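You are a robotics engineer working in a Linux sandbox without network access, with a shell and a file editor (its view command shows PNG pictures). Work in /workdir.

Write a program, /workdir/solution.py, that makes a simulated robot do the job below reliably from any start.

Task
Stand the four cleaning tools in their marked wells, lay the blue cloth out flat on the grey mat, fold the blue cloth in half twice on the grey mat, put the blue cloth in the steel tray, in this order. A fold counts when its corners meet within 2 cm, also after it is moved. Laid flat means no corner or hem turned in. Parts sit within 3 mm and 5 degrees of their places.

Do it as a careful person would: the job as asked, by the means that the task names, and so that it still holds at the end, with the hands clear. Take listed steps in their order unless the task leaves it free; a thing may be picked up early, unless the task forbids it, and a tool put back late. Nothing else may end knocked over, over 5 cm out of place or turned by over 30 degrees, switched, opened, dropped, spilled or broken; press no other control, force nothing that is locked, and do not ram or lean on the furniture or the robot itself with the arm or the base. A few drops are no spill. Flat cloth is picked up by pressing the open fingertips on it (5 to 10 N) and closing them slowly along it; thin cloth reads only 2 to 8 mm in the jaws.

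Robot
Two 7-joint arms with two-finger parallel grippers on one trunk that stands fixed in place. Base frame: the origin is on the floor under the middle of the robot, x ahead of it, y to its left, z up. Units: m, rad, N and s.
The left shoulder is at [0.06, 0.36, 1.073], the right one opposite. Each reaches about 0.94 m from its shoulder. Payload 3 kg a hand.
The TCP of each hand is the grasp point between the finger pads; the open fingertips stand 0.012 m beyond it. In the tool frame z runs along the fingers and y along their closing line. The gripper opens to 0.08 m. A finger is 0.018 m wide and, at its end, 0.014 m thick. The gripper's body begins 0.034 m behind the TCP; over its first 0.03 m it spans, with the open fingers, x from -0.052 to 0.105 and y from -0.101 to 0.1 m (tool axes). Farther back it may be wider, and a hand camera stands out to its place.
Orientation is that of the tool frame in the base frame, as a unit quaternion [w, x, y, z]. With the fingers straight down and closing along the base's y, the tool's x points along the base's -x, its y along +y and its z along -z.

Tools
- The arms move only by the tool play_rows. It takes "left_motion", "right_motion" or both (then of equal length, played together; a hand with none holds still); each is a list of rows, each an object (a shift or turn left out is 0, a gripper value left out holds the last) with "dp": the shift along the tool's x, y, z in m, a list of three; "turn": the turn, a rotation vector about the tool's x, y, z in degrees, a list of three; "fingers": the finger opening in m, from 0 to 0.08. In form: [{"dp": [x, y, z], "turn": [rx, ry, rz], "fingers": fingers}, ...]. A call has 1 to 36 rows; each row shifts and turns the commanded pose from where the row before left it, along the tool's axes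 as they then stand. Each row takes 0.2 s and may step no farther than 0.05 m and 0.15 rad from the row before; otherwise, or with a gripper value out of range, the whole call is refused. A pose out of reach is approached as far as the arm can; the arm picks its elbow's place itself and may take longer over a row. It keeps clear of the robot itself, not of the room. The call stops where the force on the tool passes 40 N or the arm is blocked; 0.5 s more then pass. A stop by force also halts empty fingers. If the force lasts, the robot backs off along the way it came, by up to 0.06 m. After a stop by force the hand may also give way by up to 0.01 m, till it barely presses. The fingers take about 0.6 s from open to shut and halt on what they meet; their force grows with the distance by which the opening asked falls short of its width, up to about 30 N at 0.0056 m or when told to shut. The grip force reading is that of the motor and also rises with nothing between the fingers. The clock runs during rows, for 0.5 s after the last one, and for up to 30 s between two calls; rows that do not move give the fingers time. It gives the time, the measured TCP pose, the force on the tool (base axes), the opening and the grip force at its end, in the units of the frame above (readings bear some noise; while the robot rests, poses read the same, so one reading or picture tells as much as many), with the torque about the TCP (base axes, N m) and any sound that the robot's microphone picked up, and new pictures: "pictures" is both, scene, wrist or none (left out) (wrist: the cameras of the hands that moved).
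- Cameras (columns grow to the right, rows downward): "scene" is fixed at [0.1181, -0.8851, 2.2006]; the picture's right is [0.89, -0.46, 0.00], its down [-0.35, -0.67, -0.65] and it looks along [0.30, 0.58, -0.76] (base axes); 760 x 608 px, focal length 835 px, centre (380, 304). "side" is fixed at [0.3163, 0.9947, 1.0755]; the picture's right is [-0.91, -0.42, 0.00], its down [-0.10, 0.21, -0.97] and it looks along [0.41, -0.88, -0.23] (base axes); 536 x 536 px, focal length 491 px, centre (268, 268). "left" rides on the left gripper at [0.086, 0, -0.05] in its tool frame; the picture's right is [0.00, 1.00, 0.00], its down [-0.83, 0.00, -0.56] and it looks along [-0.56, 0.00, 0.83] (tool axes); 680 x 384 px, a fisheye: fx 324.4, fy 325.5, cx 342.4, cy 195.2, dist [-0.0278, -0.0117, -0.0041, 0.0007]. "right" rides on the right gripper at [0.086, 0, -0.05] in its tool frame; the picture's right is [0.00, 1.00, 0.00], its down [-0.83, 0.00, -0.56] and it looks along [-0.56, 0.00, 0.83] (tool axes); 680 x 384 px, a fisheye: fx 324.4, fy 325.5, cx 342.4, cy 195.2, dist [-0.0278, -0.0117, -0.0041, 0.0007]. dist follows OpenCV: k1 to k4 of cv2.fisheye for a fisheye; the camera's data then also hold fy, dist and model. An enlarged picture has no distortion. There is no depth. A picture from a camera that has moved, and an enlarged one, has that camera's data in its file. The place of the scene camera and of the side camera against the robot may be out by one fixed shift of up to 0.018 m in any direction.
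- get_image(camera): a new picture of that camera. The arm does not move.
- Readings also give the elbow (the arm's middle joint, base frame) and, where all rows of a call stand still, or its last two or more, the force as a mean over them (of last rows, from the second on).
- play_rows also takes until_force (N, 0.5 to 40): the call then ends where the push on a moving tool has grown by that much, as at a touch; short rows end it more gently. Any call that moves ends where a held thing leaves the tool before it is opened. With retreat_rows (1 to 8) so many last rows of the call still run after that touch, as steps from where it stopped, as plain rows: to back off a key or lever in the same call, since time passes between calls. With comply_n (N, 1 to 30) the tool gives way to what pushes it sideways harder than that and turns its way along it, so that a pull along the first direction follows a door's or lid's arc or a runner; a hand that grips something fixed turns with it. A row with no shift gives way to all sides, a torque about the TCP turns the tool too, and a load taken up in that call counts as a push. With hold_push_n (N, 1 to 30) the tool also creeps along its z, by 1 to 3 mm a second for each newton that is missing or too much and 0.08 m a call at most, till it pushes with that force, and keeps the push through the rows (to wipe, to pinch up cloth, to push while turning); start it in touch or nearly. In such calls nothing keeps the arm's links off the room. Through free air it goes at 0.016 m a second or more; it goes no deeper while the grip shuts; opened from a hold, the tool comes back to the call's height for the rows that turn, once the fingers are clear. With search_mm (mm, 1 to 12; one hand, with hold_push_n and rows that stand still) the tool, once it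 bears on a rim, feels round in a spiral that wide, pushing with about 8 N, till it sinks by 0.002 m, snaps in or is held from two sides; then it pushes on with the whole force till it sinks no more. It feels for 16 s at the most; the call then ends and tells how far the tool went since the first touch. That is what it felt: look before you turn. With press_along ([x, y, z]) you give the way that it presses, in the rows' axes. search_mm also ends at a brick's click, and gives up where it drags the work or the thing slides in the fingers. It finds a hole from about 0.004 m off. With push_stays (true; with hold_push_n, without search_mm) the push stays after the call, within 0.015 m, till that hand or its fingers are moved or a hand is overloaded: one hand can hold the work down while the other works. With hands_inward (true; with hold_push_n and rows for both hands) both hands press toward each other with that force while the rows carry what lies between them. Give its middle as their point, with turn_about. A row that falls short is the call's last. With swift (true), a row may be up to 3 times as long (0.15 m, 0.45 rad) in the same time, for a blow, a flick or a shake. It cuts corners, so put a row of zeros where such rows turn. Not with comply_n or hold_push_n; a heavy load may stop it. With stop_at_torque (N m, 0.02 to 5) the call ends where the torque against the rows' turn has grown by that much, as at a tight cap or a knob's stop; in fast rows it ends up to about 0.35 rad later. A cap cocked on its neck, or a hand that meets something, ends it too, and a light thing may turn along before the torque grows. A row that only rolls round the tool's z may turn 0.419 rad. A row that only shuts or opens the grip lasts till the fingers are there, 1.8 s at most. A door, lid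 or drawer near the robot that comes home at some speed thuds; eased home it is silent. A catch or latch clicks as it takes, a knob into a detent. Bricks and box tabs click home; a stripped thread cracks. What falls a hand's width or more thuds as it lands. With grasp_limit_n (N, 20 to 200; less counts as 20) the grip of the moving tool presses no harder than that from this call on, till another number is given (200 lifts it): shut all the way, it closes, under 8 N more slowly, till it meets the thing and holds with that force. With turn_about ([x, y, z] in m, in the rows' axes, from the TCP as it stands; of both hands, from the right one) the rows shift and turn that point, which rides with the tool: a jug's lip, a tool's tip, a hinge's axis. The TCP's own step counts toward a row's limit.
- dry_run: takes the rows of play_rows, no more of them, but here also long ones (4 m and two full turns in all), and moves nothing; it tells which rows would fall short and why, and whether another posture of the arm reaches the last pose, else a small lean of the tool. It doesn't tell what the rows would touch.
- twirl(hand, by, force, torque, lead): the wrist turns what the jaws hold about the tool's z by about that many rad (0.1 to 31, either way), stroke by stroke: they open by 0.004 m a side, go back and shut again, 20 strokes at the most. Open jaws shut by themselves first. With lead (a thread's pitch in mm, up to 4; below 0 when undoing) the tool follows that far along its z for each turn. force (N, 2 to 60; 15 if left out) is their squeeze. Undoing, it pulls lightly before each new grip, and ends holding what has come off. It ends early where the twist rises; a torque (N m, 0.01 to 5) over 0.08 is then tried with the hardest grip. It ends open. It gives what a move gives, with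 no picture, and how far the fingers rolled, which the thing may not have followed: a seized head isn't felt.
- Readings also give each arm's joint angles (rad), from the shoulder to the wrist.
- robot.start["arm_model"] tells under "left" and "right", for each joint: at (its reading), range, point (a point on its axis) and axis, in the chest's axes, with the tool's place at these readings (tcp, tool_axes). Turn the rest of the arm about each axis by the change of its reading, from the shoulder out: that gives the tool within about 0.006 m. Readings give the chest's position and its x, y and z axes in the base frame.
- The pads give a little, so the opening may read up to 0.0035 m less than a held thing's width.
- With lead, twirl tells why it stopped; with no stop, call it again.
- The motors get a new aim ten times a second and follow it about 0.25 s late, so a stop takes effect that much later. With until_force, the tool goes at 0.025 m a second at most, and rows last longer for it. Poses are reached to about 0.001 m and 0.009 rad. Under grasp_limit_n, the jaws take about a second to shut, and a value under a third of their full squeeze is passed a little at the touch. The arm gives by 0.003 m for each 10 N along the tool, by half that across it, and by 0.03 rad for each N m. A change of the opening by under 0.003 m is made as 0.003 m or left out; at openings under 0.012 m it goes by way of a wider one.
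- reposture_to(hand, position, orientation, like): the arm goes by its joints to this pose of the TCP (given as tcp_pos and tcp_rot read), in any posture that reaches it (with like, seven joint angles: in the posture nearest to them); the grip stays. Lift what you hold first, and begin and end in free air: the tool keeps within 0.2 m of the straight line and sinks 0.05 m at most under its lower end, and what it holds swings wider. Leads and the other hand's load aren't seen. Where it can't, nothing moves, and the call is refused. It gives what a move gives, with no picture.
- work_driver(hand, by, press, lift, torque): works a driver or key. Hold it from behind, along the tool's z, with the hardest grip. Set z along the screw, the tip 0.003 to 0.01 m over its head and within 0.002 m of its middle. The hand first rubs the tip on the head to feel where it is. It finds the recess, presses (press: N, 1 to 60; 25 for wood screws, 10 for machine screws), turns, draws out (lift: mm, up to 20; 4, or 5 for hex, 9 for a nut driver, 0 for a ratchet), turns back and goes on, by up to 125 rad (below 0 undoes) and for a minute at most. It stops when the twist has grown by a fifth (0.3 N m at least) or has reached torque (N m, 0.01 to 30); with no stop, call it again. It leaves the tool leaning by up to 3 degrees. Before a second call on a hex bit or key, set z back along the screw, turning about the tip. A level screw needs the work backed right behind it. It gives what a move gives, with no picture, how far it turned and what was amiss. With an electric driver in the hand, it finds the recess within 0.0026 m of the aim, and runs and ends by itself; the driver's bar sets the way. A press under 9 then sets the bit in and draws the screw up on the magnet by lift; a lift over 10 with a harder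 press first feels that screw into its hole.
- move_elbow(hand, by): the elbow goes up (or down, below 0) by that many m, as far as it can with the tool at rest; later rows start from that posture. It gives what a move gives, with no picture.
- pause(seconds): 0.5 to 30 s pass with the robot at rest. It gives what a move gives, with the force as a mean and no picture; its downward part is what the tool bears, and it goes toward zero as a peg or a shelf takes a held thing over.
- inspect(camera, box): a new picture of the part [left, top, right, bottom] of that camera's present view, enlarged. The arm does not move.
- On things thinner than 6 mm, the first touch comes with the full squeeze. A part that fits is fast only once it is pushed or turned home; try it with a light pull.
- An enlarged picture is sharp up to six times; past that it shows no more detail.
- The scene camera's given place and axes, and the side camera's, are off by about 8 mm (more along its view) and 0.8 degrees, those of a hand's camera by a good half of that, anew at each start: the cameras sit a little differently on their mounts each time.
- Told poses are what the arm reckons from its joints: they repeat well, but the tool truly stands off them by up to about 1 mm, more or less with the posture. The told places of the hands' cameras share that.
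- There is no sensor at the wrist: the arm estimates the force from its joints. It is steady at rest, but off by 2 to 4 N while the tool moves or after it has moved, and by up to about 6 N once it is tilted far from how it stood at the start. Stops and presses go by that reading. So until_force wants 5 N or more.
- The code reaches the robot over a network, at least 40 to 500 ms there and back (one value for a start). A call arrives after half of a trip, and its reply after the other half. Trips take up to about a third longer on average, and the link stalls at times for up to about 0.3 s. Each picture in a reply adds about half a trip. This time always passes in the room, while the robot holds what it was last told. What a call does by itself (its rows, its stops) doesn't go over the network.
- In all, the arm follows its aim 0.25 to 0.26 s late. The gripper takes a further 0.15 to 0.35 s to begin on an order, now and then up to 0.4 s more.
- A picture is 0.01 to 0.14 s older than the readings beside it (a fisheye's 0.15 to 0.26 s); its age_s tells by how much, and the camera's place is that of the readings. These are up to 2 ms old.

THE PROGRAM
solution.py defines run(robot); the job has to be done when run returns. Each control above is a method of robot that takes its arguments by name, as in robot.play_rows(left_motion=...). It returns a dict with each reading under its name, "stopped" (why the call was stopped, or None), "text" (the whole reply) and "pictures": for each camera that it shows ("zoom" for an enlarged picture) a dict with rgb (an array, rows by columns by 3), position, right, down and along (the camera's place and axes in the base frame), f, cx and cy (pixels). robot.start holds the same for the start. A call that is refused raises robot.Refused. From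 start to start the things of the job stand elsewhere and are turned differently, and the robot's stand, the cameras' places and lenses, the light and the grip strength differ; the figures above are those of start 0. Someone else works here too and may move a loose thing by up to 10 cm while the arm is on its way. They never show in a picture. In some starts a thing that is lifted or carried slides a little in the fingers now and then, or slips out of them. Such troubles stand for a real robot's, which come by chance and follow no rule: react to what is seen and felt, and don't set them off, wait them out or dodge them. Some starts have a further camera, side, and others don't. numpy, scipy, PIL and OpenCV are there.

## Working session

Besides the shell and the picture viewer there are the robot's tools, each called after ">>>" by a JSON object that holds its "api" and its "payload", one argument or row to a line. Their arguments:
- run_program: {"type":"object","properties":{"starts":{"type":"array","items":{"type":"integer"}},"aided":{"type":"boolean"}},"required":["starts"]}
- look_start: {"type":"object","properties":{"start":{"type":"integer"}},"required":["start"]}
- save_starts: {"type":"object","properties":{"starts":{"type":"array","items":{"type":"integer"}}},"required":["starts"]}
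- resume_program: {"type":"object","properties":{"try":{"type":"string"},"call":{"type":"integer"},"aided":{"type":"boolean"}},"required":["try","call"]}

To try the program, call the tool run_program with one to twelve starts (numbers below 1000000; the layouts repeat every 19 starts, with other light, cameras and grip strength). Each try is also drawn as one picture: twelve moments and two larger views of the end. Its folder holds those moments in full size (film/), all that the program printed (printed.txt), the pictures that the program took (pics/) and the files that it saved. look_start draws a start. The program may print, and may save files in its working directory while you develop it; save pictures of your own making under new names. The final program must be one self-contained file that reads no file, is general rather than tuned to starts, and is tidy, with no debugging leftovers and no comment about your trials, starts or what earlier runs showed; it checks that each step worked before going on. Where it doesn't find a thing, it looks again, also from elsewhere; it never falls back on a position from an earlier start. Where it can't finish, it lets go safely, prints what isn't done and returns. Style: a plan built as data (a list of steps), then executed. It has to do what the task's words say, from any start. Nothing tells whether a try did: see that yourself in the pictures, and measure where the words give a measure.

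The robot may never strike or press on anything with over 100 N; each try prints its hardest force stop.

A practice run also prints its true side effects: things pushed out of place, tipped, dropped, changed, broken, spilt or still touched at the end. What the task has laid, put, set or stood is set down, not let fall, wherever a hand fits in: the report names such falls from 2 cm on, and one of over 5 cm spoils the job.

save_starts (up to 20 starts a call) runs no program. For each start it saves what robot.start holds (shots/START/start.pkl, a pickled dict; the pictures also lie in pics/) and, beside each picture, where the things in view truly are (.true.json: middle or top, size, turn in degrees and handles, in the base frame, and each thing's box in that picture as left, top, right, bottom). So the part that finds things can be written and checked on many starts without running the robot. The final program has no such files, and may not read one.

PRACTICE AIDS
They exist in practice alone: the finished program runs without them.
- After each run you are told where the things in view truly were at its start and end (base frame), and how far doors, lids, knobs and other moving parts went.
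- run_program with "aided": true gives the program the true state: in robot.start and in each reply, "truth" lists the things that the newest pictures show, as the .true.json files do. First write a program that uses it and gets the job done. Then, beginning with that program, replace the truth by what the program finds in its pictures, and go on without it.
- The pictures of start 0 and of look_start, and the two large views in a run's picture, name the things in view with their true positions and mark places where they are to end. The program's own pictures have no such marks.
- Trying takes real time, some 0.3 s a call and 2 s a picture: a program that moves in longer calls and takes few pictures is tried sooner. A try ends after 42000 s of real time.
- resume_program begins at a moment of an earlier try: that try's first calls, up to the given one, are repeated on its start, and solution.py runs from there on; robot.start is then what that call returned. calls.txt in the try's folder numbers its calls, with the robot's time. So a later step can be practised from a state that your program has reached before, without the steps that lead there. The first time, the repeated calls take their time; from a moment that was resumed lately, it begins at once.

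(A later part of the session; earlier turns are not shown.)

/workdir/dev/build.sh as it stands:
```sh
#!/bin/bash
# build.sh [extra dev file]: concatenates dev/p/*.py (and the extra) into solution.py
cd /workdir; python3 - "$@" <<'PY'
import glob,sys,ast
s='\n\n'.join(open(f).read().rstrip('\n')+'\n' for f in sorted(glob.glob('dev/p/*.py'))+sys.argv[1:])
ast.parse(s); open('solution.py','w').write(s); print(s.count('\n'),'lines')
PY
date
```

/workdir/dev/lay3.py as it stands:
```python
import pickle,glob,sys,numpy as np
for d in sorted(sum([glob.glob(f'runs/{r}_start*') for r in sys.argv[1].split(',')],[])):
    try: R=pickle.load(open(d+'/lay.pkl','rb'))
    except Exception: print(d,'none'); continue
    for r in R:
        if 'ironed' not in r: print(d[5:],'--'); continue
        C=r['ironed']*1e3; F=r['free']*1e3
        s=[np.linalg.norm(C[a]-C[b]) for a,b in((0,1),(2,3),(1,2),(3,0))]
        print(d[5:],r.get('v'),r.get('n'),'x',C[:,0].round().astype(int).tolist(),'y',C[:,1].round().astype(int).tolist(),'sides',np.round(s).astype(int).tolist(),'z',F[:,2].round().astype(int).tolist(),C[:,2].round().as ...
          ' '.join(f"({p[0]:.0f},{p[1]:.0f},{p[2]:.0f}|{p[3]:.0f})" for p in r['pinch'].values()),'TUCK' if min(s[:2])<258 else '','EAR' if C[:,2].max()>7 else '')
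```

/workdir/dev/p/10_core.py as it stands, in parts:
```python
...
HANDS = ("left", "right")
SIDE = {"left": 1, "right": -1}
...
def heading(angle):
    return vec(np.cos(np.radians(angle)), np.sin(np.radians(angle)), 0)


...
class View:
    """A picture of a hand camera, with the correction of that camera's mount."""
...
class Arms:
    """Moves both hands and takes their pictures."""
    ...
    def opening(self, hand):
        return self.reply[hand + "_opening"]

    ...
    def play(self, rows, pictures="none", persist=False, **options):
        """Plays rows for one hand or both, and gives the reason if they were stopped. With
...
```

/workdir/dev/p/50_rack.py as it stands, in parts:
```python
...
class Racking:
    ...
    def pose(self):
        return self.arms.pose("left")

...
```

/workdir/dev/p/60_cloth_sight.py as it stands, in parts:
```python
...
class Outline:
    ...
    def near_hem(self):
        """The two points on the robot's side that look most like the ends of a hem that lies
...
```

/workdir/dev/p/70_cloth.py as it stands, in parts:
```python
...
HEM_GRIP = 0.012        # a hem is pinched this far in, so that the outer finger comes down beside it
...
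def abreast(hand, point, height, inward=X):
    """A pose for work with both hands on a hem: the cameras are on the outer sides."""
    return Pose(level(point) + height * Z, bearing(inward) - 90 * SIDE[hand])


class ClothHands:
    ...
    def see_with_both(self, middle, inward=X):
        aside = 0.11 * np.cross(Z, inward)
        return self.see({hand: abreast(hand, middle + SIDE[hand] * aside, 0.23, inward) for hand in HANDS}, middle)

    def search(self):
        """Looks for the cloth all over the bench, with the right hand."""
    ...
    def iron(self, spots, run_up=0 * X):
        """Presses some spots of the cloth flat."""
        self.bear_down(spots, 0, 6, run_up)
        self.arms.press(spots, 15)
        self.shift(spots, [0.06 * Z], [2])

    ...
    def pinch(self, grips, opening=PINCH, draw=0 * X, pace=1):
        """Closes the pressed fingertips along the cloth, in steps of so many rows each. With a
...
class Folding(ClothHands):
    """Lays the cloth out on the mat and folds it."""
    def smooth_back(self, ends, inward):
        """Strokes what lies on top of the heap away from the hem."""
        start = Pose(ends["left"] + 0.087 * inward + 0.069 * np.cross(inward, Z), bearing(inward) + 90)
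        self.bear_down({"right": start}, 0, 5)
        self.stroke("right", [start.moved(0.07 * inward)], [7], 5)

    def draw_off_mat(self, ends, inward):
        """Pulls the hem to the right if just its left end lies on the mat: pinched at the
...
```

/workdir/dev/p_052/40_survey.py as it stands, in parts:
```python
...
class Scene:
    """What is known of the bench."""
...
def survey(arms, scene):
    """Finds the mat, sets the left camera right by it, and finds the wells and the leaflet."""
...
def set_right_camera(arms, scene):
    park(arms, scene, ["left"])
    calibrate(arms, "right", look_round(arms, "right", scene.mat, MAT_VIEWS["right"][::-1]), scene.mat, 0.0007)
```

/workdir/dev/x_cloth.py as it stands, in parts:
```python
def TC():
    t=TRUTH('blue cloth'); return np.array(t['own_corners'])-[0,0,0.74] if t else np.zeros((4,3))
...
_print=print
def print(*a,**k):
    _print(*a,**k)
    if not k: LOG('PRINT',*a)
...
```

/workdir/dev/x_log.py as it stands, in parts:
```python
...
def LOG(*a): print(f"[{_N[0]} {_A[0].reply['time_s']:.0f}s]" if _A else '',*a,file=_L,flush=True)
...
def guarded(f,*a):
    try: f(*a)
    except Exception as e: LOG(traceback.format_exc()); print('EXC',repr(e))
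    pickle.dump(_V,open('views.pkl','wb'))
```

View /workdir/dev/o.jpg

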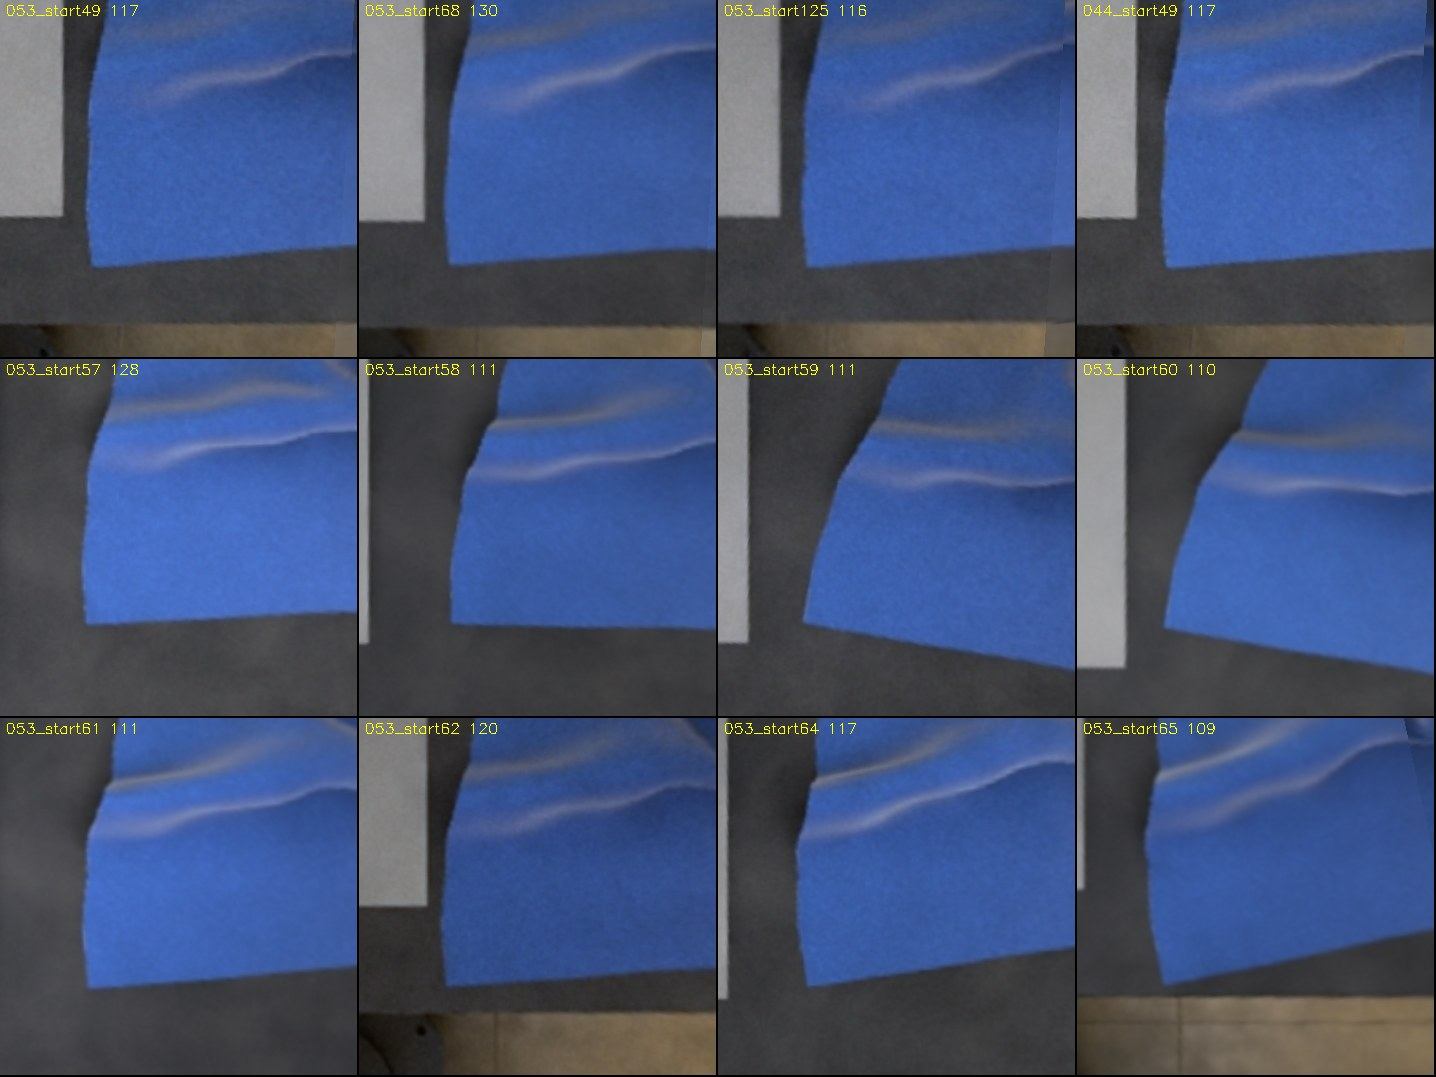

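```bash
cd /workdir; for r in runs/04[1-9]_start49 runs/05[01]_start*; do echo "$r $(grep -h '^GRIP=' $r/solution.py | tail -1) $(grep -A5 '^def trial' $r/solution.py | tail -5 | tr '\n' ' ' | tr -s ' ' | cut -c1-230)"; grep -h "REL" $r/log.txt | cut -c1-200 | tail -2; done; python3 dev/lay3.py 041,042,043,050,051; grep -n "SIDE\[hand\] \* along\|HEM_GRIP =" dev/p_0*/70_cloth.py | cut -c1-200
```

```text
runs/041_start49  
[150 335s] REL pinch {'left': [-11.0, 24.6, -11.8, 2.2], 'right': [-0.4, 10.8, -13.6, 1.9]}
[153 347s] REL laid {'left': [-11.3, 24.6, -11.6, 2.2], 'right': [-0.6, 10.2, -13.4, 1.9]}
runs/042_start49 GRIP=(0.011,0.013) 
[67 149s] REL pinch {'left': [-0.6, 15.2, -12.3, 2.6], 'right': [0.2, 16.8, -12.8, 1.9]}
[70 160s] REL laid {'left': [-0.6, 15.5, -11.9, 2.6], 'right': [-0.1, 16.9, -12.3, 1.9]}
runs/043_start49 GRIP=(0.012,0.013) 
[67 162s] REL pinch {'left': [-0.1, 17.4, -13.9, 2.6], 'right': [-0.7, 14.9, -13.1, 1.9]}
[71 176s] REL laid {'left': [-0.8, 17.0, -14.1, 2.6], 'right': [-0.7, 14.3, -13.5, 1.9]}
runs/044_start49  
runs/045_start49 GRIP=(0.012,0.014) 
[10 251s] REL 0.012 {'left': [-4.0, 15.3, -14.4, 10.6, np.float64(14.4), [-0.16, -0.17], [-0.1, -2.0, 9.1]], 'right': [-2.6, 16.1, -13.1, 8.0, np.float64(14.1), [-0.07, -0.25], [1.2, -1.4, 8.5]]}
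[12 255s] REL 0 {'left': [0.9, 15.7, -14.8, 1.9, np.float64(14.8), [-0.24, -0.25], [-1.2, -1.1, 7.8]], 'right': [-0.4, 16.5, -13.1, 1.9, np.float64(14.1), [-0.07, -0.25], [-1.6, -0.9, 8.5]]}
runs/046_start49 GRIP=(0.012,0.014) def trial(self,grips,inward): self.bear_down(grips,PINCH,8) closing(self,grips,[PINCH, *np.arange(PINCH - 0.004, 0.0035, -0.004), 0, 0, 0, 0]) 
[5 254s] REL 0 {'left': [0.8, 1.4, 6.5, 1.9, np.float64(14.5), [0.0, -0.0], [1.0, -1.2, 9.0]], 'right': [-0.7, 14.0, -13.1, 2.2, np.float64(14.1), [0.08, -0.08], [-0.7, -1.9, 5.7]]}
runs/047_start49 GRIP=(0.012,0.014) def trial(self,grips,inward): grips={h:Pose(g.at,g.yaw-SIDE[h]*0) for h,g in grips.items()} self.bear_down(grips,0.04,8); w=[0.04] for x in np.arange(0.04-0.004,0.0035,-0.004): w+=[x]*(1+3*(x>0.015)) closing(self,grips,w+[0,0,0,0]
[5 249s] REL 0 {'left': [1.1, 14.5, -13.6, 1.9, np.float64(14.6), [-0.07, -0.25], [2.3, -0.1, 8.0]], 'right': [-0.4, 15.6, -13.0, 1.9, np.float64(14.0), [-0.32, -0.17], [-0.1, -0.5, 8.2]]}
runs/048_start49 GRIP=(0.012,0.011) def trial(self,grips,inward): grips={h:Pose(g.at,g.yaw-SIDE[h]*15) for h,g in grips.items()} self.bear_down(grips,0.04,8); w=[0.04] for x in np.arange(0.04-0.004,0.0035,-0.004): w+=[x]*(1+0*(x>0.015)) closing(self,grips,w+[0,0,0,0
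[5 246s] REL 0 {'left': [0.1, 8.0, -14.6, 2.2, np.float64(14.6), [-0.16, 0.02], [-0.9, -0.6, 8.1]], 'right': [-0.5, 7.1, -13.0, 2.2, np.float64(14.0), [-0.16, -0.03], [0.8, -0.2, 7.9]]}
runs/049_start49 GRIP=(0.012,0.006) def trial(self,grips,inward): grips={h:Pose(g.at,g.yaw-SIDE[h]*0) for h,g in grips.items()} self.bear_down(grips,0.04,8); w=[0.04] for x in np.arange(0.04-0.004,0.0035,-0.004): w+=[x]*(1+0*(x>0.015)) closing(self,grips,w+[0,0,0,0]
[4 243s] REL 0 {'left': [1.2, -4.6, -0.5, 1.9, np.float64(14.5), [-0.08, -0.08], [0.9, -1.3, 8.3]], 'right': [-0.0, 6.7, -13.0, 1.9, np.float64(14.0), [-0.23, -0.41], [0.1, -1.4, 7.5]]}
runs/050_start106  
[40 92s] REL pinch {'left': [0.2, 16.6, -11.0, 2.0], 'right': [-0.1, 13.4, -13.2, 2.0]}
runs/050_start49  
[41 100s] REL pinch {'left': [-0.3, 1.7, 8.2, 1.9], 'right': [0.2, 15.8, -13.2, 1.9]}
runs/050_start68  
[42 109s] REL pinch {'left': [-0.2, 17.3, -11.0, 2.1], 'right': [0.1, 15.4, -12.7, 2.1]}
runs/050_start87  
[41 97s] REL pinch {'left': [-0.1, 16.9, -10.2, 1.9], 'right': [-0.1, 14.0, -12.7, 1.9]}
runs/051_start106  
[40 95s] REL pinch {'left': [-0.2, 7.2, -13.3, 2.0], 'right': [-0.5, 14.9, -13.4, 2.0]}
runs/051_start49  
[42 107s] REL pinch {'left': [-0.5, 4.4, -4.7, 1.9], 'right': [-0.2, 14.6, -12.2, 1.9]}
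runs/051_start68  
[42 105s] REL pinch {'left': [-1.2, 6.5, -13.4, 2.3], 'right': [0.1, 14.6, -13.1, 2.1]}
runs/051_start87  
[41 96s] REL pinch {'left': [-0.3, 8.0, -13.1, 1.9], 'right': [-0.4, 14.6, -13.4, 1.9]}
041_start38 None None x [-149, 117, 116, -155] y [-162, -162, 114, 108] sides [266, 271, 276, 270] z [3, 3, 3, 3] [3, 3, 3, 3] (-0,13,-11|2) (-1,15,-11|2)  
041_start38 None None x [-149, 119, 117, -155] y [-162, -158, 118, 110] sides [268, 272, 276, 272] z [3, 3, 3, 3] [3, 3, 3, 3] (0,15,-12|2) (-1,16,-12|2)  
041_start38 None None x [-151, 118, 118, -154] y [-164, -158, 117, 112] sides [269, 272, 275, 276] z [3, 3, 3, 3] [3, 3, 3, 3] (-0,15,-12|2) (-0,17,-12|2)  
041_start38 None None x [-152, 118, 115, -157] y [-162, -152, 124, 114] sides [270, 272, 276, 276] z [3, 3, 3, 3] [3, 3, 3, 3] (-1,19,-12|2) (-1,18,-12|2)  
041_start38 None None x [-149, 122, 116, -155] y [-165, -151, 125, 112] sides [271, 271, 276, 277] z [3, 3, 3, 3] [3, 3, 3, 3] (-0,19,-12|2) (0,18,-11|2)  
041_start39 None None x [-150, 117, 116, -156] y [-161, -163, 113, 107] sides [267, 272, 276, 268] z [3, 3, 3, 3] [3, 3, 3, 3] (-1,13,-13|2) (-0,14,-12|2)  
041_start39 None None x [-150, 118, 118, -154] y [-162, -161, 115, 110] sides [268, 272, 276, 272] z [4, 3, 3, 3] [3, 3, 3, 3] (-0,15,-13|2) (-0,17,-12|2)  
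041_start39 None None x [-150, 119, 115, -158] y [-165, -157, 119, 110] sides [269, 273, 276, 275] z [4, 3, 3, 3] [3, 3, 3, 3] (-0,16,-13|2) (0,18,-11|2)  
041_start39 None None x [-149, 119, 116, -157] y [-166, -158, 119, 109] sides [268, 273, 277, 275] z [4, 3, 3, 3] [3, 3, 3, 3] (-1,15,-13|2) (0,17,-12|2)  
041_start39 None None x [-151, 118, 116, -156] y [-165, -157, 119, 112] sides [269, 272, 276, 277] z [3, 3, 3, 3] [3, 3, 3, 3] (-0,18,-13|2) (-0,19,-12|2)  
041_start40 None None x [-148, 119, 116, -155] y [-159, -156, 120, 113] sides [267, 271, 276, 272] z [3, 3, 3, 3] [3, 3, 3, 3] (-0,17,-14|2) (0,9,-13|2)  
041_start40 None None x [-151, 121, 114, -156] y [-161, -152, 124, 115] sides [272, 270, 276, 276] z [3, 3, 3, 3] [3, 3, 3, 3] (-0,18,-14|2) (1,12,-14|2)  
041_start40 None None x [-148, 123, 116, -157] y [-163, -153, 125, 114] sides [271, 273, 278, 277] z [3, 3, 3, 3] [3, 3, 3, 3] (0,17,-13|2) (1,12,-13|2)  
041_start40 None None x [-148, 121, 116, -157] y [-162, -152, 126, 114] sides [269, 273, 278, 276] z [3, 3, 3, 3] [3, 3, 3, 3] (0,19,-13|2) (1,11,-13|2)  
041_start40 None None x [-149, 122, 116, -156] y [-162, -151, 127, 116] sides [271, 272, 278, 278] z [3, 3, 3, 3] [3, 3, 3, 3] (-0,18,-13|2) (0,12,-13|2)  
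041_start41 None None x [-145, 122, 114, -157] y [-163, -159, 118, 106] sides [267, 271, 277, 269] z [3, 3, 3, 3] [3, 3, 3, 3] (-0,7,-12|2) (-0,6,-12|2)  
041_start41 None None x [-149, 120, 117, -155] y [-161, -159, 118, 112] sides [269, 272, 277, 273] z [3, 3, 3, 3] [3, 3, 3, 3] (-0,10,-12|2) (-1,10,-13|2)  
041_start41 None None x [-149, 120, 116, -157] y [-162, -156, 121, 113] sides [269, 273, 277, 275] z [3, 3, 3, 3] [3, 3, 3, 3] (-0,12,-12|2) (-0,11,-12|2)  
041_start41 None None x [-149, 120, 118, -154] y [-164, -158, 119, 111] sides [269, 272, 277, 275] z [3, 3, 3, 3] [3, 3, 3, 3] (0,12,-12|2) (-0,12,-13|2)  
041_start41 None None x [-149, 121, 118, -154] y [-163, -156, 121, 113] sides [270, 272, 277, 276] z [3, 3, 3, 3] [3, 3, 3, 3] (0,12,-13|2) (-0,10,-12|2)  
041_start42 None None x [-148, 118, 114, -156] y [-162, -161, 115, 108] sides [266, 270, 276, 270] z [3, 3, 3, 3] [3, 3, 3, 3] (0,7,-12|2) (-1,9,-14|2)  
041_start42 None None x [-149, 120, 115, -156] y [-164, -158, 117, 109] sides [269, 271, 275, 273] z [3, 3, 3, 3] [3, 3, 3, 3] (-0,9,-13|2) (0,10,-13|2)  
041_start42 None None x [-151, 118, 114, -158] y [-164, -156, 120, 112] sides [269, 272, 276, 276] z [3, 3, 3, 3] [3, 3, 3, 3] (0,12,-13|2) (-0,13,-13|2)  
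041_start42 None None x [-151, 118, 115, -157] y [-164, -156, 120, 112] sides [269, 272, 276, 276] z [3, 3, 3, 3] [3, 3, 3, 3] (-0,12,-13|2) (-1,12,-13|2)  
041_start42 None None x [-152, 118, 114, -158] y [-165, -155, 121, 111] sides [270, 272, 276, 276] z [3, 3, 3, 3] [3, 3, 3, 3] (-0,11,-13|2) (-1,12,-14|2)  
041_start43 None None x [-150, 117, 115, -156] y [-159, -160, 117, 110] sides [267, 271, 277, 269] z [3, 3, 3, 3] [3, 3, 3, 3] (1,15,-13|2) (-0,14,-12|2)  
041_start43 None None x [-150, 118, 118, -154] y [-162, -160, 116, 111] sides [268, 272, 276, 273] z [4, 3, 3, 3] [3, 3, 3, 3] (-0,16,-13|2) (-0,16,-12|2)  
041_start43 None None x [-148, 120, 117, -155] y [-164, -157, 119, 111] sides [268, 272, 276, 275] z [3, 3, 3, 3] [3, 3, 3, 3] (-0,16,-12|2) (-1,17,-13|2)  
041_start43 None None x [-150, 118, 116, -156] y [-165, -157, 119, 110] sides [268, 272, 276, 275] z [3, 3, 3, 3] [3, 3, 3, 3] (-0,18,-13|2) (-1,17,-13|2)  
041_start43 None None x [-149, 118, 117, -155] y [-164, -155, 121, 113] sides [267, 272, 276, 277] z [3, 3, 3, 3] [3, 3, 3, 3] (-0,18,-13|2) (-0,18,-12|2)  
041_start44 None None x [-148, 117, 119, -151] y [-169, -173, 103, 96] sides [265, 270, 276, 265] z [5, 3, 3, 10] [3, 3, 3, 8] (0,2,-3|2) (-5,23,-13|2)  EAR
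041_start44 None None x [-147, 119, 99, -167] y [-168, -146, 129, 99] sides [267, 268, 276, 268] z [4, 3, 3, 13] [3, 3, 3, 7] (-1,6,-0|2) (2,26,-12|2)  EAR
041_start44 None None x [-146, 120, 105, -164] y [-171, -151, 125, 101] sides [267, 270, 276, 273] z [4, 3, 3, 12] [3, 3, 3, 9] (-0,9,-4|2) (-2,27,-12|2)  EAR
041_start44 None None x [-148, 118, 103, -164] y [-170, -150, 127, 100] sides [267, 268, 277, 271] z [4, 3, 3, 14] [3, 3, 3, 10] (-1,7,-1|2) (-3,28,-12|2)  EAR
041_start44 None None x [-148, 120, 103, -164] y [-169, -148, 129, 101] sides [269, 269, 278, 271] z [4, 3, 3, 13] [3, 3, 3, 10] (-0,8,-2|2) (-3,26,-13|2)  EAR
041_start45 None None x [-149, 116, 115, -156] y [-160, -158, 116, 94] sides [265, 272, 274, 254] z [4, 3, 3, 3] [3, 3, 3, 3] (-9,20,-12|2) (1,24,-11|2)  
041_start45 None None x [-151, 116, 101, -168] y [-158, -139, 135, 96] sides [268, 272, 274, 255] z [4, 3, 3, 3] [3, 3, 3, 3] (-12,19,-7|2) (-1,26,-11|3)  
041_start45 None None x [-149, 118, 98, -171] y [-160, -135, 139, 95] sides [268, 273, 275, 256] z [5, 3, 3, 3] [3, 3, 3, 3] (-7,21,5|2) (-1,27,-11|2)  
041_start45 None None x [-148, 118, 97, -144] y [-160, -131, 143, 108] sides [268, 244, 275, 268] z [4, 3, 3, 3] [3, 3, 3, 3] (-0,20,-13|2) (-3,26,-12|2) TUCK 
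041_start45 None None x [-146, 119, 99, -121] y [-164, -137, 139, 93] sides [266, 225, 277, 258] z [5, 3, 3, 3] [4, 3, 3, 3] (1,15,-13|8) (-1,28,-10|2) TUCK 
041_start46 None None x [-148, 68, 118, -155] y [-162, -157, 107, 108] sides [216, 273, 269, 270] z [3, 3, 3, 3] [3, 3, 3, 3] (0,8,-13|2) (-0,7,-13|2) TUCK 
041_start46 None None x [-152, 68, 62, -155] y [-163, -159, 114, 110] sides [220, 217, 273, 273] z [3, 7, 3, 3] [3, 7, 3, 3] (0,9,-12|2) (-0,9,-14|2) TUCK EAR
041_start46 None None x [-151, 68, 61, -156] y [-163, -155, 118, 112] sides [219, 217, 273, 275] z [3, 7, 3, 3] [3, 7, 3, 3] (0,11,-12|2) (-1,11,-13|2) TUCK EAR
041_start46 None None x [-148, 71, 60, -156] y [-165, -152, 120, 112] sides [219, 216, 272, 277] z [3, 6, 3, 3] [3, 7, 3, 3] (1,12,-12|2) (-0,12,-13|2) TUCK EAR
041_start46 None None x [-151, 68, 61, -156] y [-167, -155, 116, 111] sides [219, 217, 271, 278] z [3, 6, 3, 3] [3, 7, 3, 3] (0,10,-13|2) (-0,12,-13|2) TUCK EAR
041_start47 None None x [-150, 116, 116, -155] y [-167, -169, 107, 102] sides [266, 271, 276, 269] z [4, 3, 3, 3] [3, 3, 3, 3] (-0,13,-12|2) (-10,20,-12|2)  
041_start47 None None x [-151, 117, 116, -156] y [-169, -166, 110, 104] sides [268, 272, 276, 273] z [4, 3, 3, 3] [4, 3, 3, 3] (-0,15,-13|2) (-2,26,-12|2)  
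041_start47 None None x [-151, 117, 116, -156] y [-169, -165, 112, 105] sides [268, 272, 277, 274] z [5, 3, 3, 3] [3, 3, 3, 3] (-0,16,-13|2) (-3,28,-11|2)  
041_start47 None None x [-148, 120, 116, -156] y [-172, -161, 114, 104] sides [268, 272, 275, 276] z [4, 3, 3, 3] [3, 3, 3, 3] (0,16,-12|2) (-3,29,-13|2)  
041_start47 None None x [-150, 118, 115, -157] y [-168, -160, 116, 107] sides [268, 272, 276, 275] z [4, 3, 3, 3] [3, 3, 3, 3] (0,17,-13|2) (-4,27,-12|2)  
041_start48 None None x [-149, 119, 116, -155] y [-160, -160, 117, 108] sides [268, 271, 277, 268] z [3, 3, 3, 3] [3, 3, 3, 3] (-0,14,-13|2) (0,14,-13|2)  
041_start48 None None x [-149, 120, 117, -155] y [-161, -156, 120, 112] sides [269, 272, 276, 273] z [3, 3, 3, 3] [3, 3, 3, 3] (0,17,-13|2) (-0,14,-13|2)  
041_start48 None None x [-150, 119, 119, -154] y [-164, -159, 118, 111] sides [269, 273, 277, 275] z [3, 3, 3, 3] [3, 3, 3, 3] (-0,18,-13|2) (-0,17,-14|2)  
041_start48 None None x [-150, 118, 118, -155] y [-161, -153, 124, 114] sides [268, 273, 277, 275] z [3, 3, 3, 3] [3, 3, 3, 3] (0,20,-13|2) (-0,16,-13|2)  
041_start48 None None x [-149, 120, 115, -156] y [-161, -150, 128, 114] sides [269, 271, 278, 275] z [3, 3, 3, 3] [3, 3, 3, 3] (0,19,-13|2) (-0,17,-14|2)  
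041_start49 None None x [-149, 76, 112, -160] y [-152, -138, 126, 114] sides [225, 272, 266, 266] z [3, 3, 3, 3] [3, 3, 3, 3] (-11,19,-13|2) (-0,9,-13|2) TUCK 
041_start49 None None x [-152, 117, 113, -156] y [-153, -149, 128, 102] sides [269, 270, 277, 255] z [3, 3, 3, 3] [3, 3, 3, 3] (-12,19,-13|2) (-0,9,-13|2)  
041_start49 None None x [-151, 119, 98, -170] y [-151, -125, 150, 105] sides [271, 272, 276, 257] z [3, 3, 3, 3] [3, 3, 3, 3] (-14,15,-2|2) (-0,10,-14|2)  
041_start49 None None x [-150, 119, 93, -168] y [-152, -121, 155, 102] sides [271, 266, 277, 255] z [3, 3, 3, 3] [3, 3, 3, 3] (-11,20,-13|2) (-0,10,-12|2)  
041_start49 None None x [-150, 120, 100, -164] y [-151, -124, 152, 106] sides [271, 268, 277, 257] z [3, 3, 3, 3] [3, 3, 3, 3] (-11,25,-12|2) (-0,11,-14|2)  
042_start44 A 59 x [-176, 78, 60, -166] y [-160, -148, 127, 112] sides [254, 226, 276, 272] z [3, 3, 3, 3] [3, 3, 3, 3] (0,12,-13|2) (0,14,-14|2) TUCK 
042_start44 A 86 x [-164, 78, 60, -151] y [-164, -147, 128, 108] sides [243, 212, 276, 272] z [3, 3, 3, 3] [3, 3, 3, 3] (-1,15,-13|2) (0,14,-12|2) TUCK 
042_start45 A 58 x [-168, 93, 77, -175] y [-164, -153, 122, 107] sides [261, 252, 275, 271] z [3, 3, 3, 3] [3, 3, 3, 3] (-0,12,-13|2) (-0,12,-14|2) TUCK 
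042_start45 A 86 x [-168, 88, 74, -154] y [-166, -155, 122, 105] sides [256, 229, 277, 271] z [3, 3, 3, 3] [3, 3, 3, 3] (0,16,-14|2) (-1,16,-13|2) TUCK 
042_start46 A 61 x [-165, 94, 78, -179] y [-166, -155, 119, 104] sides [259, 257, 274, 270] z [3, 3, 3, 3] [3, 3, 3, 3] (1,13,-12|2) (-0,13,-13|2) TUCK 
042_start46 A 90 x [-163, 91, 78, -168] y [-166, -155, 120, 107] sides [254, 246, 275, 273] z [3, 3, 3, 3] [3, 3, 3, 3] (1,14,-12|2) (-1,16,-13|2) TUCK 
042_start49 A 57 x [-167, 82, 77, -180] y [-161, -154, 120, 105] sides [249, 257, 274, 266] z [3, 3, 3, 14] [3, 3, 3, 6] (-0,-3,8|2) (-0,13,-12|2) TUCK 
042_start49 A 83 x [-136, 54, -2, -207] y [-159, -113, 155, 88] sides [195, 216, 274, 257] z [3, 3, 3, 14] [3, 3, 3, 5] (-1,15,-12|3) (0,17,-13|2) TUCK 
043_start44 B 57 x [-148, 119, 114, -156] y [-162, -158, 116, 107] sides [267, 270, 274, 269] z [3, 3, 3, 3] [3, 3, 3, 3] (-0,13,-13|2) (-0,14,-14|2)  
043_start44 B 84 x [-149, 118, 116, -155] y [-163, -159, 116, 109] sides [267, 271, 275, 272] z [3, 3, 3, 3] [3, 3, 3, 3] (-0,14,-13|2) (-0,17,-13|2)  
043_start45 B 62 x [-151, 115, 118, -152] y [-160, -164, 111, 108] sides [266, 270, 275, 268] z [3, 3, 3, 3] [3, 3, 3, 3] (0,12,-12|2) (-0,14,-12|2)  
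043_start45 B 92 x [-151, 117, 115, -157] y [-164, -158, 116, 109] sides [268, 272, 274, 273] z [3, 3, 3, 3] [3, 3, 3, 3] (-0,14,-12|2) (-1,14,-12|2)  
043_start46 B 60 x [-149, 118, 118, -153] y [-162, -162, 114, 109] sides [267, 271, 276, 271] z [3, 3, 3, 3] [3, 3, 3, 3] (0,14,-12|2) (-0,12,-13|2)  
043_start46 B 91 x [-153, 116, 116, -156] y [-164, -160, 116, 110] sides [269, 272, 276, 274] z [3, 3, 3, 3] [3, 3, 3, 3] (0,15,-12|2) (0,16,-13|2)  
043_start49 B 57 x [-151, 115, 115, -156] y [-161, -159, 115, 103] sides [266, 271, 274, 264] z [3, 3, 3, 10] [3, 3, 3, 5] (0,-1,7|2) (0,13,-13|2)  
043_start49 B 85 x [-148, 119, 103, -163] y [-158, -142, 133, 109] sides [267, 267, 275, 267] z [3, 3, 3, 3] [3, 3, 3, 9] (-0,17,-14|3) (-1,15,-13|2)  EAR
050_start106 None 56 x [-150, 117, 114, -156] y [-160, -158, 116, 110] sides [267, 270, 274, 270] z [3, 3, 3, 3] [3, 3, 3, 3] (0,17,-11|2) (-0,13,-13|2)  
050_start49 None 58 x [-150, 117, 115, -157] y [-160, -157, 117, 105] sides [267, 272, 274, 265] z [3, 3, 3, 11] [3, 3, 3, 6] (-0,2,8|2) (0,16,-13|2)  
050_start68 None 59 x [-149, 118, 117, -155] y [-161, -160, 115, 108] sides [267, 272, 275, 269] z [3, 3, 3, 3] [3, 3, 3, 4] (-0,17,-11|2) (0,15,-13|2)  
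050_start87 None 58 x [-149, 116, 114, -157] y [-159, -158, 117, 108] sides [265, 271, 275, 267] z [3, 3, 3, 3] [3, 3, 3, 3] (-0,17,-10|2) (-0,14,-13|2)  
051_start106 None 59 x [-149, 116, 113, -156] y [-158, -153, 120, 105] sides [265, 269, 273, 263] z [3, 3, 3, 3] [3, 3, 3, 3] (-0,7,-13|2) (-0,15,-13|2)  
051_start49 None 61 x [-148, 116, 103, -144] y [-161, -147, 126, 93] sides [264, 249, 273, 254] z [3, 3, 3, 3] [3, 3, 3, 3] (-0,4,-5|2) (-0,15,-12|2) TUCK 
051_start68 None 59 x [-148, 118, 111, -157] y [-157, -148, 124, 107] sides [266, 269, 272, 264] z [3, 3, 3, 3] [3, 3, 3, 3] (-1,6,-13|2) (0,15,-13|2)  
051_start87 None 57 x [-147, 119, 114, -154] y [-159, -151, 121, 103] sides [266, 269, 272, 262] z [3, 3, 3, 3] [3, 3, 3, 3] (-0,8,-13|2) (-0,15,-13|2)  
dev/p_039/70_cloth.py:37:        return self.see({hand: abreast(hand, middle + 0.11 * SIDE[hand] * along, 0.23, inward) for hand in HANDS}, middle)
dev/p_039/70_cloth.py:132:        grips = {hand: abreast(hand, ends[hand] + 0.017 * inward - 0.014 * SIDE[hand] * along, 0, inward)
dev/p_040/70_cloth.py:8:HEM_GRIP = 0.013
dev/p_040/70_cloth.py:39:        return self.see({hand: abreast(hand, middle + 0.11 * SIDE[hand] * along, 0.23, inward) for hand in HANDS}, middle)
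dev/p_040/70_cloth.py:136:        grips = {hand: abreast(hand, ends[hand] + HEM_GRIP * inward - 0.014 * SIDE[hand] * along, 0, inward)
dev/p_052/70_cloth.py:8:HEM_GRIP = 0.012        # a hem is pinched this far in, so that the outer finger comes down beside it
dev/p_052/70_cloth.py:45:        return self.see({hand: abreast(hand, middle + 0.11 * SIDE[hand] * along, 0.23, inward) for hand in HANDS}, middle)
dev/p_052/70_cloth.py:160:        grips = {hand: abreast(hand, ends[hand] + HEM_GRIP * inward - 0.015 * SIDE[hand] * along, 0, inward)
```

```bash
cd /workdir; cat > dev/x_pinch.py <<'E'
def _rel(s,tag):
    a=s.arms; a.play({h:[{}] for h in HANDS},pictures='wrist',persist=True); [View(a,h,a.reply['pictures'][h]) for h in HANDS]
    C=TC(); out={}
    for h in HANDS:
        p=a.pose(h); c=min(C,key=lambda c:np.linalg.norm(c-p.at)); inward=heading(p.yaw+90*SIDE[h]); d=c-p.at
        out[h]=np.round(np.array([d@inward,d@np.cross(Z,inward)*SIDE[h],d[2]])*1e3).astype(int).tolist()+[round(a.opening(h)*1e3,1)]
    LOG('REL',tag,out); _print(tag,out)
def run(robot): guarded(_run,robot)
def _run(robot):
    arms, scene = Arms(robot), Scene(); self=Folding(arms,scene)
    survey(arms,scene); set_right_camera(arms,scene)
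    heap = self.search()
    ends, inward = heap.near_hem()
    self.smooth_back(ends, inward)
    self.draw_off_mat(ends, inward)
    ends, inward = self.see_with_both((ends["left"] + ends["right"]) / 2 + 0.06 * inward, inward).near_hem()
    along = np.cross(Z, inward)
    def at(a,b): return {hand: abreast(hand, ends[hand] + a * inward - b * SIDE[hand] * along, 0, inward) for hand in HANDS}
    trial(self,at,inward); _rel(self,'pinch')
E
cat > /tmp/x_v.py <<'E'
def trial(self,at,inward):
    self.iron(at(0.012,0.007))
    self.pinch(at(HEM_GRIP,0.019),pace=4)
E
dev/build.sh dev/x_log.py dev/x_cloth.py dev/x_pinch.py /tmp/x_v.py; python3 -c "print([11+19*k for k in range(2,14)])"
```

```text
1776 lines
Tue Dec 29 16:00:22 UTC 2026
[49, 68, 87, 106, 125, 144, 163, 182, 201, 220, 239, 258]
```

>>> {"api": "run_program", "payload": {
  "starts": [49,68,87,106,125,11,30,144],
  "aided": true
}}

```text
start 49: the program ran to its end; ended at 121 s after 54 calls; force stops 0; side effects: ck cloth is still touched; picture: runs/058_start49/film.png
truly, at the start (base frame, m): dust blower middle [0.499, 0.408, 0.797], turned 115.0 degrees; dropper bottle middle [0.567, 0.418, 0.785], turned 75.0 degrees; swab tube middle [0.844, 0.401, 0.789], turned -60.0 degrees; lens brush middle [0.719, 0.486, 0.791], turned -106.0 degrees; blue cloth middle [0.551, -0.213, 0.746], its own corners [[0.476, -0.318, 0.741], [0.627, -0.367, 0.741], [0.552, -0.127, 0.746], [0.489, -0.054, 0.743]], 51% lying open; grey mat top [0.668, 0.115, 0.742], turned -90.0 degrees; steel tray top [0.813, -0.21, 0.744], turned -90.0 degrees; steel tray middle [0.813, -0.21, 0.752], turned -90.0 degrees
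truly, at the end (base frame, m): dust blower middle [0.499, 0.408, 0.797], turned 115.0 degrees; dropper bottle middle [0.567, 0.418, 0.785], turned 75.0 degrees; swab tube middle [0.844, 0.401, 0.789], turned -60.0 degrees; lens brush middle [0.719, 0.486, 0.791], turned -106.0 degrees; blue cloth middle [0.572, -0.216, 0.745], its own corners [[0.493, -0.339, 0.74], [0.643, -0.373, 0.741], [0.618, -0.124, 0.741], [0.481, -0.072, 0.741]], 71% lying open; grey mat top [0.668, 0.115, 0.742], turned -90.0 degrees; steel tray top [0.813, -0.21, 0.744], turned -90.0 degrees; steel tray middle [0.813, -0.21, 0.752], turned -90.0 degrees
pinch {'left': [0, 20, -13, 1.9], 'right': [0, 20, -13, 1.9]}

start 68: the program ran to its end; ended at 138 s after 56 calls; force stops 0; side effects: ck cloth is still touched; picture: runs/058_start68/film.png
truly, at the start (base frame, m): dust blower middle [0.499, 0.408, 0.797], turned 115.0 degrees; dropper bottle middle [0.567, 0.418, 0.785], turned 75.0 degrees; swab tube middle [0.844, 0.401, 0.789], turned -60.0 degrees; lens brush middle [0.719, 0.486, 0.791], turned -106.0 degrees; blue cloth middle [0.551, -0.213, 0.746], its own corners [[0.476, -0.318, 0.741], [0.627, -0.367, 0.741], [0.552, -0.127, 0.746], [0.489, -0.054, 0.743]], 51% lying open; grey mat top [0.668, 0.115, 0.742], turned -90.0 degrees; steel tray top [0.813, -0.21, 0.744], turned -90.0 degrees; steel tray middle [0.813, -0.21, 0.752], turned -90.0 degrees; thumb nut middle [0.668, 0.648, 0.746], turned 90.0 degrees
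truly, at the end (base frame, m): dust blower middle [0.499, 0.408, 0.797], turned 115.0 degrees; dropper bottle middle [0.567, 0.418, 0.785], turned 75.0 degrees; swab tube middle [0.844, 0.401, 0.789], turned -60.0 degrees; lens brush middle [0.719, 0.486, 0.791], turned -106.0 degrees; blue cloth middle [0.573, -0.215, 0.746], its own corners [[0.49, -0.338, 0.741], [0.64, -0.374, 0.741], [0.62, -0.125, 0.741], [0.484, -0.083, 0.758]], 68% lying open; grey mat top [0.668, 0.115, 0.742], turned -90.0 degrees; steel tray top [0.813, -0.21, 0.744], turned -90.0 degrees; steel tray middle [0.813, -0.21, 0.752], turned -90.0 degrees
pinch {'left': [1, 7, 5, 8.9], 'right': [-1, 19, -12, 2.1]}

start 87: the program ran to its end; ended at 114 s after 52 calls; force stops 0; side effects: ck cloth is still touched; picture: runs/058_start87/film.png
truly, at the start (base frame, m): dust blower middle [0.499, 0.408, 0.797], turned 115.0 degrees; dropper bottle middle [0.567, 0.418, 0.785], turned 75.0 degrees; swab tube middle [0.844, 0.401, 0.789], turned -60.0 degrees; lens brush middle [0.719, 0.486, 0.791], turned -106.0 degrees; blue cloth middle [0.551, -0.213, 0.746], its own corners [[0.476, -0.318, 0.741], [0.627, -0.367, 0.741], [0.552, -0.127, 0.746], [0.489, -0.054, 0.743]], 51% lying open; grey mat top [0.668, 0.115, 0.742], turned -90.0 degrees; steel tray top [0.813, -0.21, 0.744], turned -90.0 degrees; steel tray middle [0.813, -0.21, 0.752], turned -90.0 degrees
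truly, at the end (base frame, m): dust blower middle [0.499, 0.408, 0.797], turned 115.0 degrees; dropper bottle middle [0.567, 0.418, 0.785], turned 75.0 degrees; swab tube middle [0.844, 0.401, 0.789], turned -60.0 degrees; lens brush middle [0.719, 0.486, 0.791], turned -106.0 degrees; blue cloth middle [0.571, -0.217, 0.745], its own corners [[0.492, -0.341, 0.74], [0.637, -0.375, 0.741], [0.617, -0.126, 0.741], [0.479, -0.087, 0.76]], 70% lying open; grey mat top [0.668, 0.115, 0.742], turned -90.0 degrees; steel tray top [0.813, -0.21, 0.744], turned -90.0 degrees; steel tray middle [0.813, -0.21, 0.752], turned -90.0 degrees
pinch {'left': [1, 7, 6, 7.7], 'right': [-1, 20, -14, 1.9]}

start 106: the program ran to its end; ended at 112 s after 51 calls; force stops 0; side effects: ck cloth is still touched; picture: runs/058_start106/film.png
truly, at the start (base frame, m): dust blower middle [0.499, 0.408, 0.797], turned 115.0 degrees; dropper bottle middle [0.567, 0.418, 0.785], turned 75.0 degrees; swab tube middle [0.844, 0.401, 0.789], turned -60.0 degrees; lens brush middle [0.719, 0.485, 0.791], turned -106.0 degrees; blue cloth middle [0.55, -0.213, 0.746], its own corners [[0.476, -0.319, 0.741], [0.627, -0.367, 0.741], [0.552, -0.128, 0.746], [0.489, -0.054, 0.743]], 51% lying open; grey mat top [0.668, 0.115, 0.742], turned -90.0 degrees; steel tray top [0.813, -0.21, 0.744], turned -90.0 degrees; steel tray middle [0.813, -0.21, 0.752], turned -90.0 degrees; thumb nut middle [0.668, 0.648, 0.746], turned 90.0 degrees; thumb nut middle [0.738, 0.648, 0.746], turned 90.0 degrees; thumb nut middle [0.808, 0.648, 0.746], turned 90.0 degrees
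truly, at the end (base frame, m): dust blower middle [0.499, 0.408, 0.797], turned 115.0 degrees; dropper bottle middle [0.567, 0.418, 0.785], turned 75.0 degrees; swab tube middle [0.844, 0.401, 0.789], turned -60.0 degrees; lens brush middle [0.719, 0.485, 0.791], turned -106.0 degrees; blue cloth middle [0.57, -0.218, 0.745], its own corners [[0.492, -0.342, 0.741], [0.638, -0.375, 0.741], [0.617, -0.124, 0.741], [0.48, -0.089, 0.759]], 70% lying open; grey mat top [0.668, 0.115, 0.742], turned -90.0 degrees; steel tray top [0.813, -0.21, 0.744], turned -90.0 degrees; steel tray middle [0.813, -0.21, 0.752], turned -90.0 degrees
pinch {'left': [4, 8, 5, 8.6], 'right': [-1, 20, -13, 2.0]}

start 125: the program ran to its end; ended at 112 s after 51 calls; force stops 0; side effects: ck cloth is still touched; picture: runs/058_start125/film.png
truly, at the start (base frame, m): dust blower middle [0.499, 0.408, 0.797], turned 115.0 degrees; dropper bottle middle [0.567, 0.418, 0.785], turned 75.0 degrees; swab tube middle [0.844, 0.401, 0.789], turned -60.0 degrees; lens brush middle [0.719, 0.486, 0.791], turned -106.0 degrees; blue cloth middle [0.551, -0.213, 0.746], its own corners [[0.476, -0.318, 0.741], [0.627, -0.367, 0.741], [0.552, -0.127, 0.746], [0.489, -0.054, 0.743]], 51% lying open; grey mat top [0.668, 0.115, 0.742], turned -90.0 degrees; steel tray top [0.813, -0.21, 0.744], turned -90.0 degrees; steel tray middle [0.813, -0.21, 0.752], turned -90.0 degrees
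truly, at the end (base frame, m): dust blower middle [0.499, 0.408, 0.797], turned 115.0 degrees; dropper bottle middle [0.567, 0.418, 0.785], turned 75.0 degrees; swab tube middle [0.844, 0.401, 0.789], turned -60.0 degrees; lens brush middle [0.719, 0.486, 0.791], turned -106.0 degrees; blue cloth middle [0.572, -0.215, 0.745], its own corners [[0.491, -0.34, 0.74], [0.64, -0.372, 0.741], [0.619, -0.122, 0.741], [0.482, -0.085, 0.758]], 69% lying open; grey mat top [0.668, 0.115, 0.742], turned -90.0 degrees; steel tray top [0.813, -0.21, 0.744], turned -90.0 degrees; steel tray middle [0.813, -0.21, 0.752], turned -90.0 degrees
pinch {'left': [3, 8, 4, 9.2], 'right': [-1, 20, -14, 2.1]}

start 11: the program ran to its end; ended at 112 s after 54 calls; force stops 0; side effects: ck cloth is still touched; picture: runs/058_start11/film.png
truly, at the start (base frame, m): dust blower middle [0.499, 0.408, 0.797], turned 115.0 degrees; dropper bottle middle [0.567, 0.418, 0.785], turned 75.0 degrees; swab tube middle [0.844, 0.401, 0.789], turned -60.0 degrees; lens brush middle [0.719, 0.486, 0.791], turned -106.0 degrees; blue cloth middle [0.551, -0.213, 0.746], its own corners [[0.476, -0.318, 0.741], [0.627, -0.367, 0.741], [0.552, -0.127, 0.746], [0.489, -0.054, 0.743]], 51% lying open; grey mat top [0.668, 0.115, 0.742], turned -90.0 degrees; steel tray top [0.813, -0.21, 0.744], turned -90.0 degrees; steel tray middle [0.813, -0.21, 0.752], turned -90.0 degrees; thumb nut middle [0.668, 0.648, 0.746], turned 90.0 degrees; thumb nut middle [0.738, 0.648, 0.746], turned 90.0 degrees
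truly, at the end (base frame, m): dust blower middle [0.499, 0.408, 0.797], turned 115.0 degrees; dropper bottle middle [0.567, 0.418, 0.785], turned 75.0 degrees; swab tube middle [0.844, 0.401, 0.789], turned -60.0 degrees; lens brush middle [0.719, 0.486, 0.791], turned -106.0 degrees; blue cloth middle [0.571, -0.217, 0.745], its own corners [[0.49, -0.341, 0.74], [0.635, -0.376, 0.741], [0.618, -0.126, 0.741], [0.482, -0.072, 0.74]], 71% lying open; grey mat top [0.668, 0.115, 0.742], turned -90.0 degrees; steel tray top [0.813, -0.21, 0.744], turned -90.0 degrees; steel tray middle [0.813, -0.21, 0.752], turned -90.0 degrees
pinch {'left': [0, 19, -14, 2.2], 'right': [-2, 22, -14, 2.2]}

start 30: the program ran to its end; ended at 131 s after 54 calls; force stops 0; side effects: ck cloth is still touched; picture: runs/058_start30/film.png
truly, at the start (base frame, m): dust blower middle [0.499, 0.408, 0.797], turned 115.0 degrees; dropper bottle middle [0.567, 0.418, 0.785], turned 75.0 degrees; swab tube middle [0.844, 0.401, 0.789], turned -60.0 degrees; lens brush middle [0.719, 0.486, 0.791], turned -106.0 degrees; blue cloth middle [0.551, -0.213, 0.746], its own corners [[0.476, -0.318, 0.741], [0.627, -0.367, 0.741], [0.552, -0.127, 0.746], [0.489, -0.054, 0.743]], 51% lying open; grey mat top [0.668, 0.115, 0.742], turned -90.0 degrees; steel tray top [0.813, -0.21, 0.744], turned -90.0 degrees
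truly, at the end (base frame, m): dust blower middle [0.499, 0.408, 0.797], turned 115.0 degrees; dropper bottle middle [0.567, 0.418, 0.785], turned 75.0 degrees; swab tube middle [0.844, 0.401, 0.789], turned -60.0 degrees; lens brush middle [0.719, 0.486, 0.791], turned -106.0 degrees; blue cloth middle [0.572, -0.216, 0.745], its own corners [[0.492, -0.339, 0.741], [0.638, -0.374, 0.741], [0.62, -0.124, 0.741], [0.482, -0.086, 0.759]], 67% lying open; grey mat top [0.668, 0.115, 0.742], turned -90.0 degrees; steel tray top [0.813, -0.21, 0.744], turned -90.0 degrees; steel tray middle [0.813, -0.21, 0.752], turned -90.0 degrees
pinch {'left': [3, 6, 6, 9.0], 'right': [0, 18, -13, 1.9]}

start 144: the program ran to its end; ended at 111 s after 54 calls; force stops 0; side effects: ck cloth is still touched; picture: runs/058_start144/film.png
truly, at the start (base frame, m): dust blower middle [0.499, 0.408, 0.797], turned 115.0 degrees; dropper bottle middle [0.567, 0.418, 0.785], turned 75.0 degrees; swab tube middle [0.844, 0.401, 0.789], turned -60.0 degrees; lens brush middle [0.719, 0.486, 0.791], turned -106.0 degrees; blue cloth middle [0.551, -0.213, 0.746], its own corners [[0.476, -0.318, 0.741], [0.627, -0.367, 0.741], [0.552, -0.127, 0.746], [0.489, -0.054, 0.743]], 51% lying open; grey mat top [0.668, 0.115, 0.742], turned -90.0 degrees; steel tray top [0.813, -0.21, 0.744], turned -90.0 degrees; steel tray middle [0.813, -0.21, 0.752], turned -90.0 degrees; thumb nut middle [0.668, 0.648, 0.746], turned 90.0 degrees
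truly, at the end (base frame, m): dust blower middle [0.499, 0.408, 0.797], turned 115.0 degrees; dropper bottle middle [0.567, 0.418, 0.785], turned 75.0 degrees; swab tube middle [0.844, 0.401, 0.789], turned -60.0 degrees; lens brush middle [0.719, 0.486, 0.791], turned -106.0 degrees; blue cloth middle [0.572, -0.216, 0.745], its own corners [[0.491, -0.338, 0.74], [0.636, -0.374, 0.741], [0.62, -0.125, 0.741], [0.485, -0.071, 0.741]], 70% lying open; grey mat top [0.668, 0.115, 0.742], turned -90.0 degrees; steel tray top [0.813, -0.21, 0.744], turned -90.0 degrees; steel tray middle [0.813, -0.21, 0.752], turned -90.0 degrees
pinch {'left': [-1, 19, -13, 2.0], 'right': [0, 19, -14, 2.0]}
```

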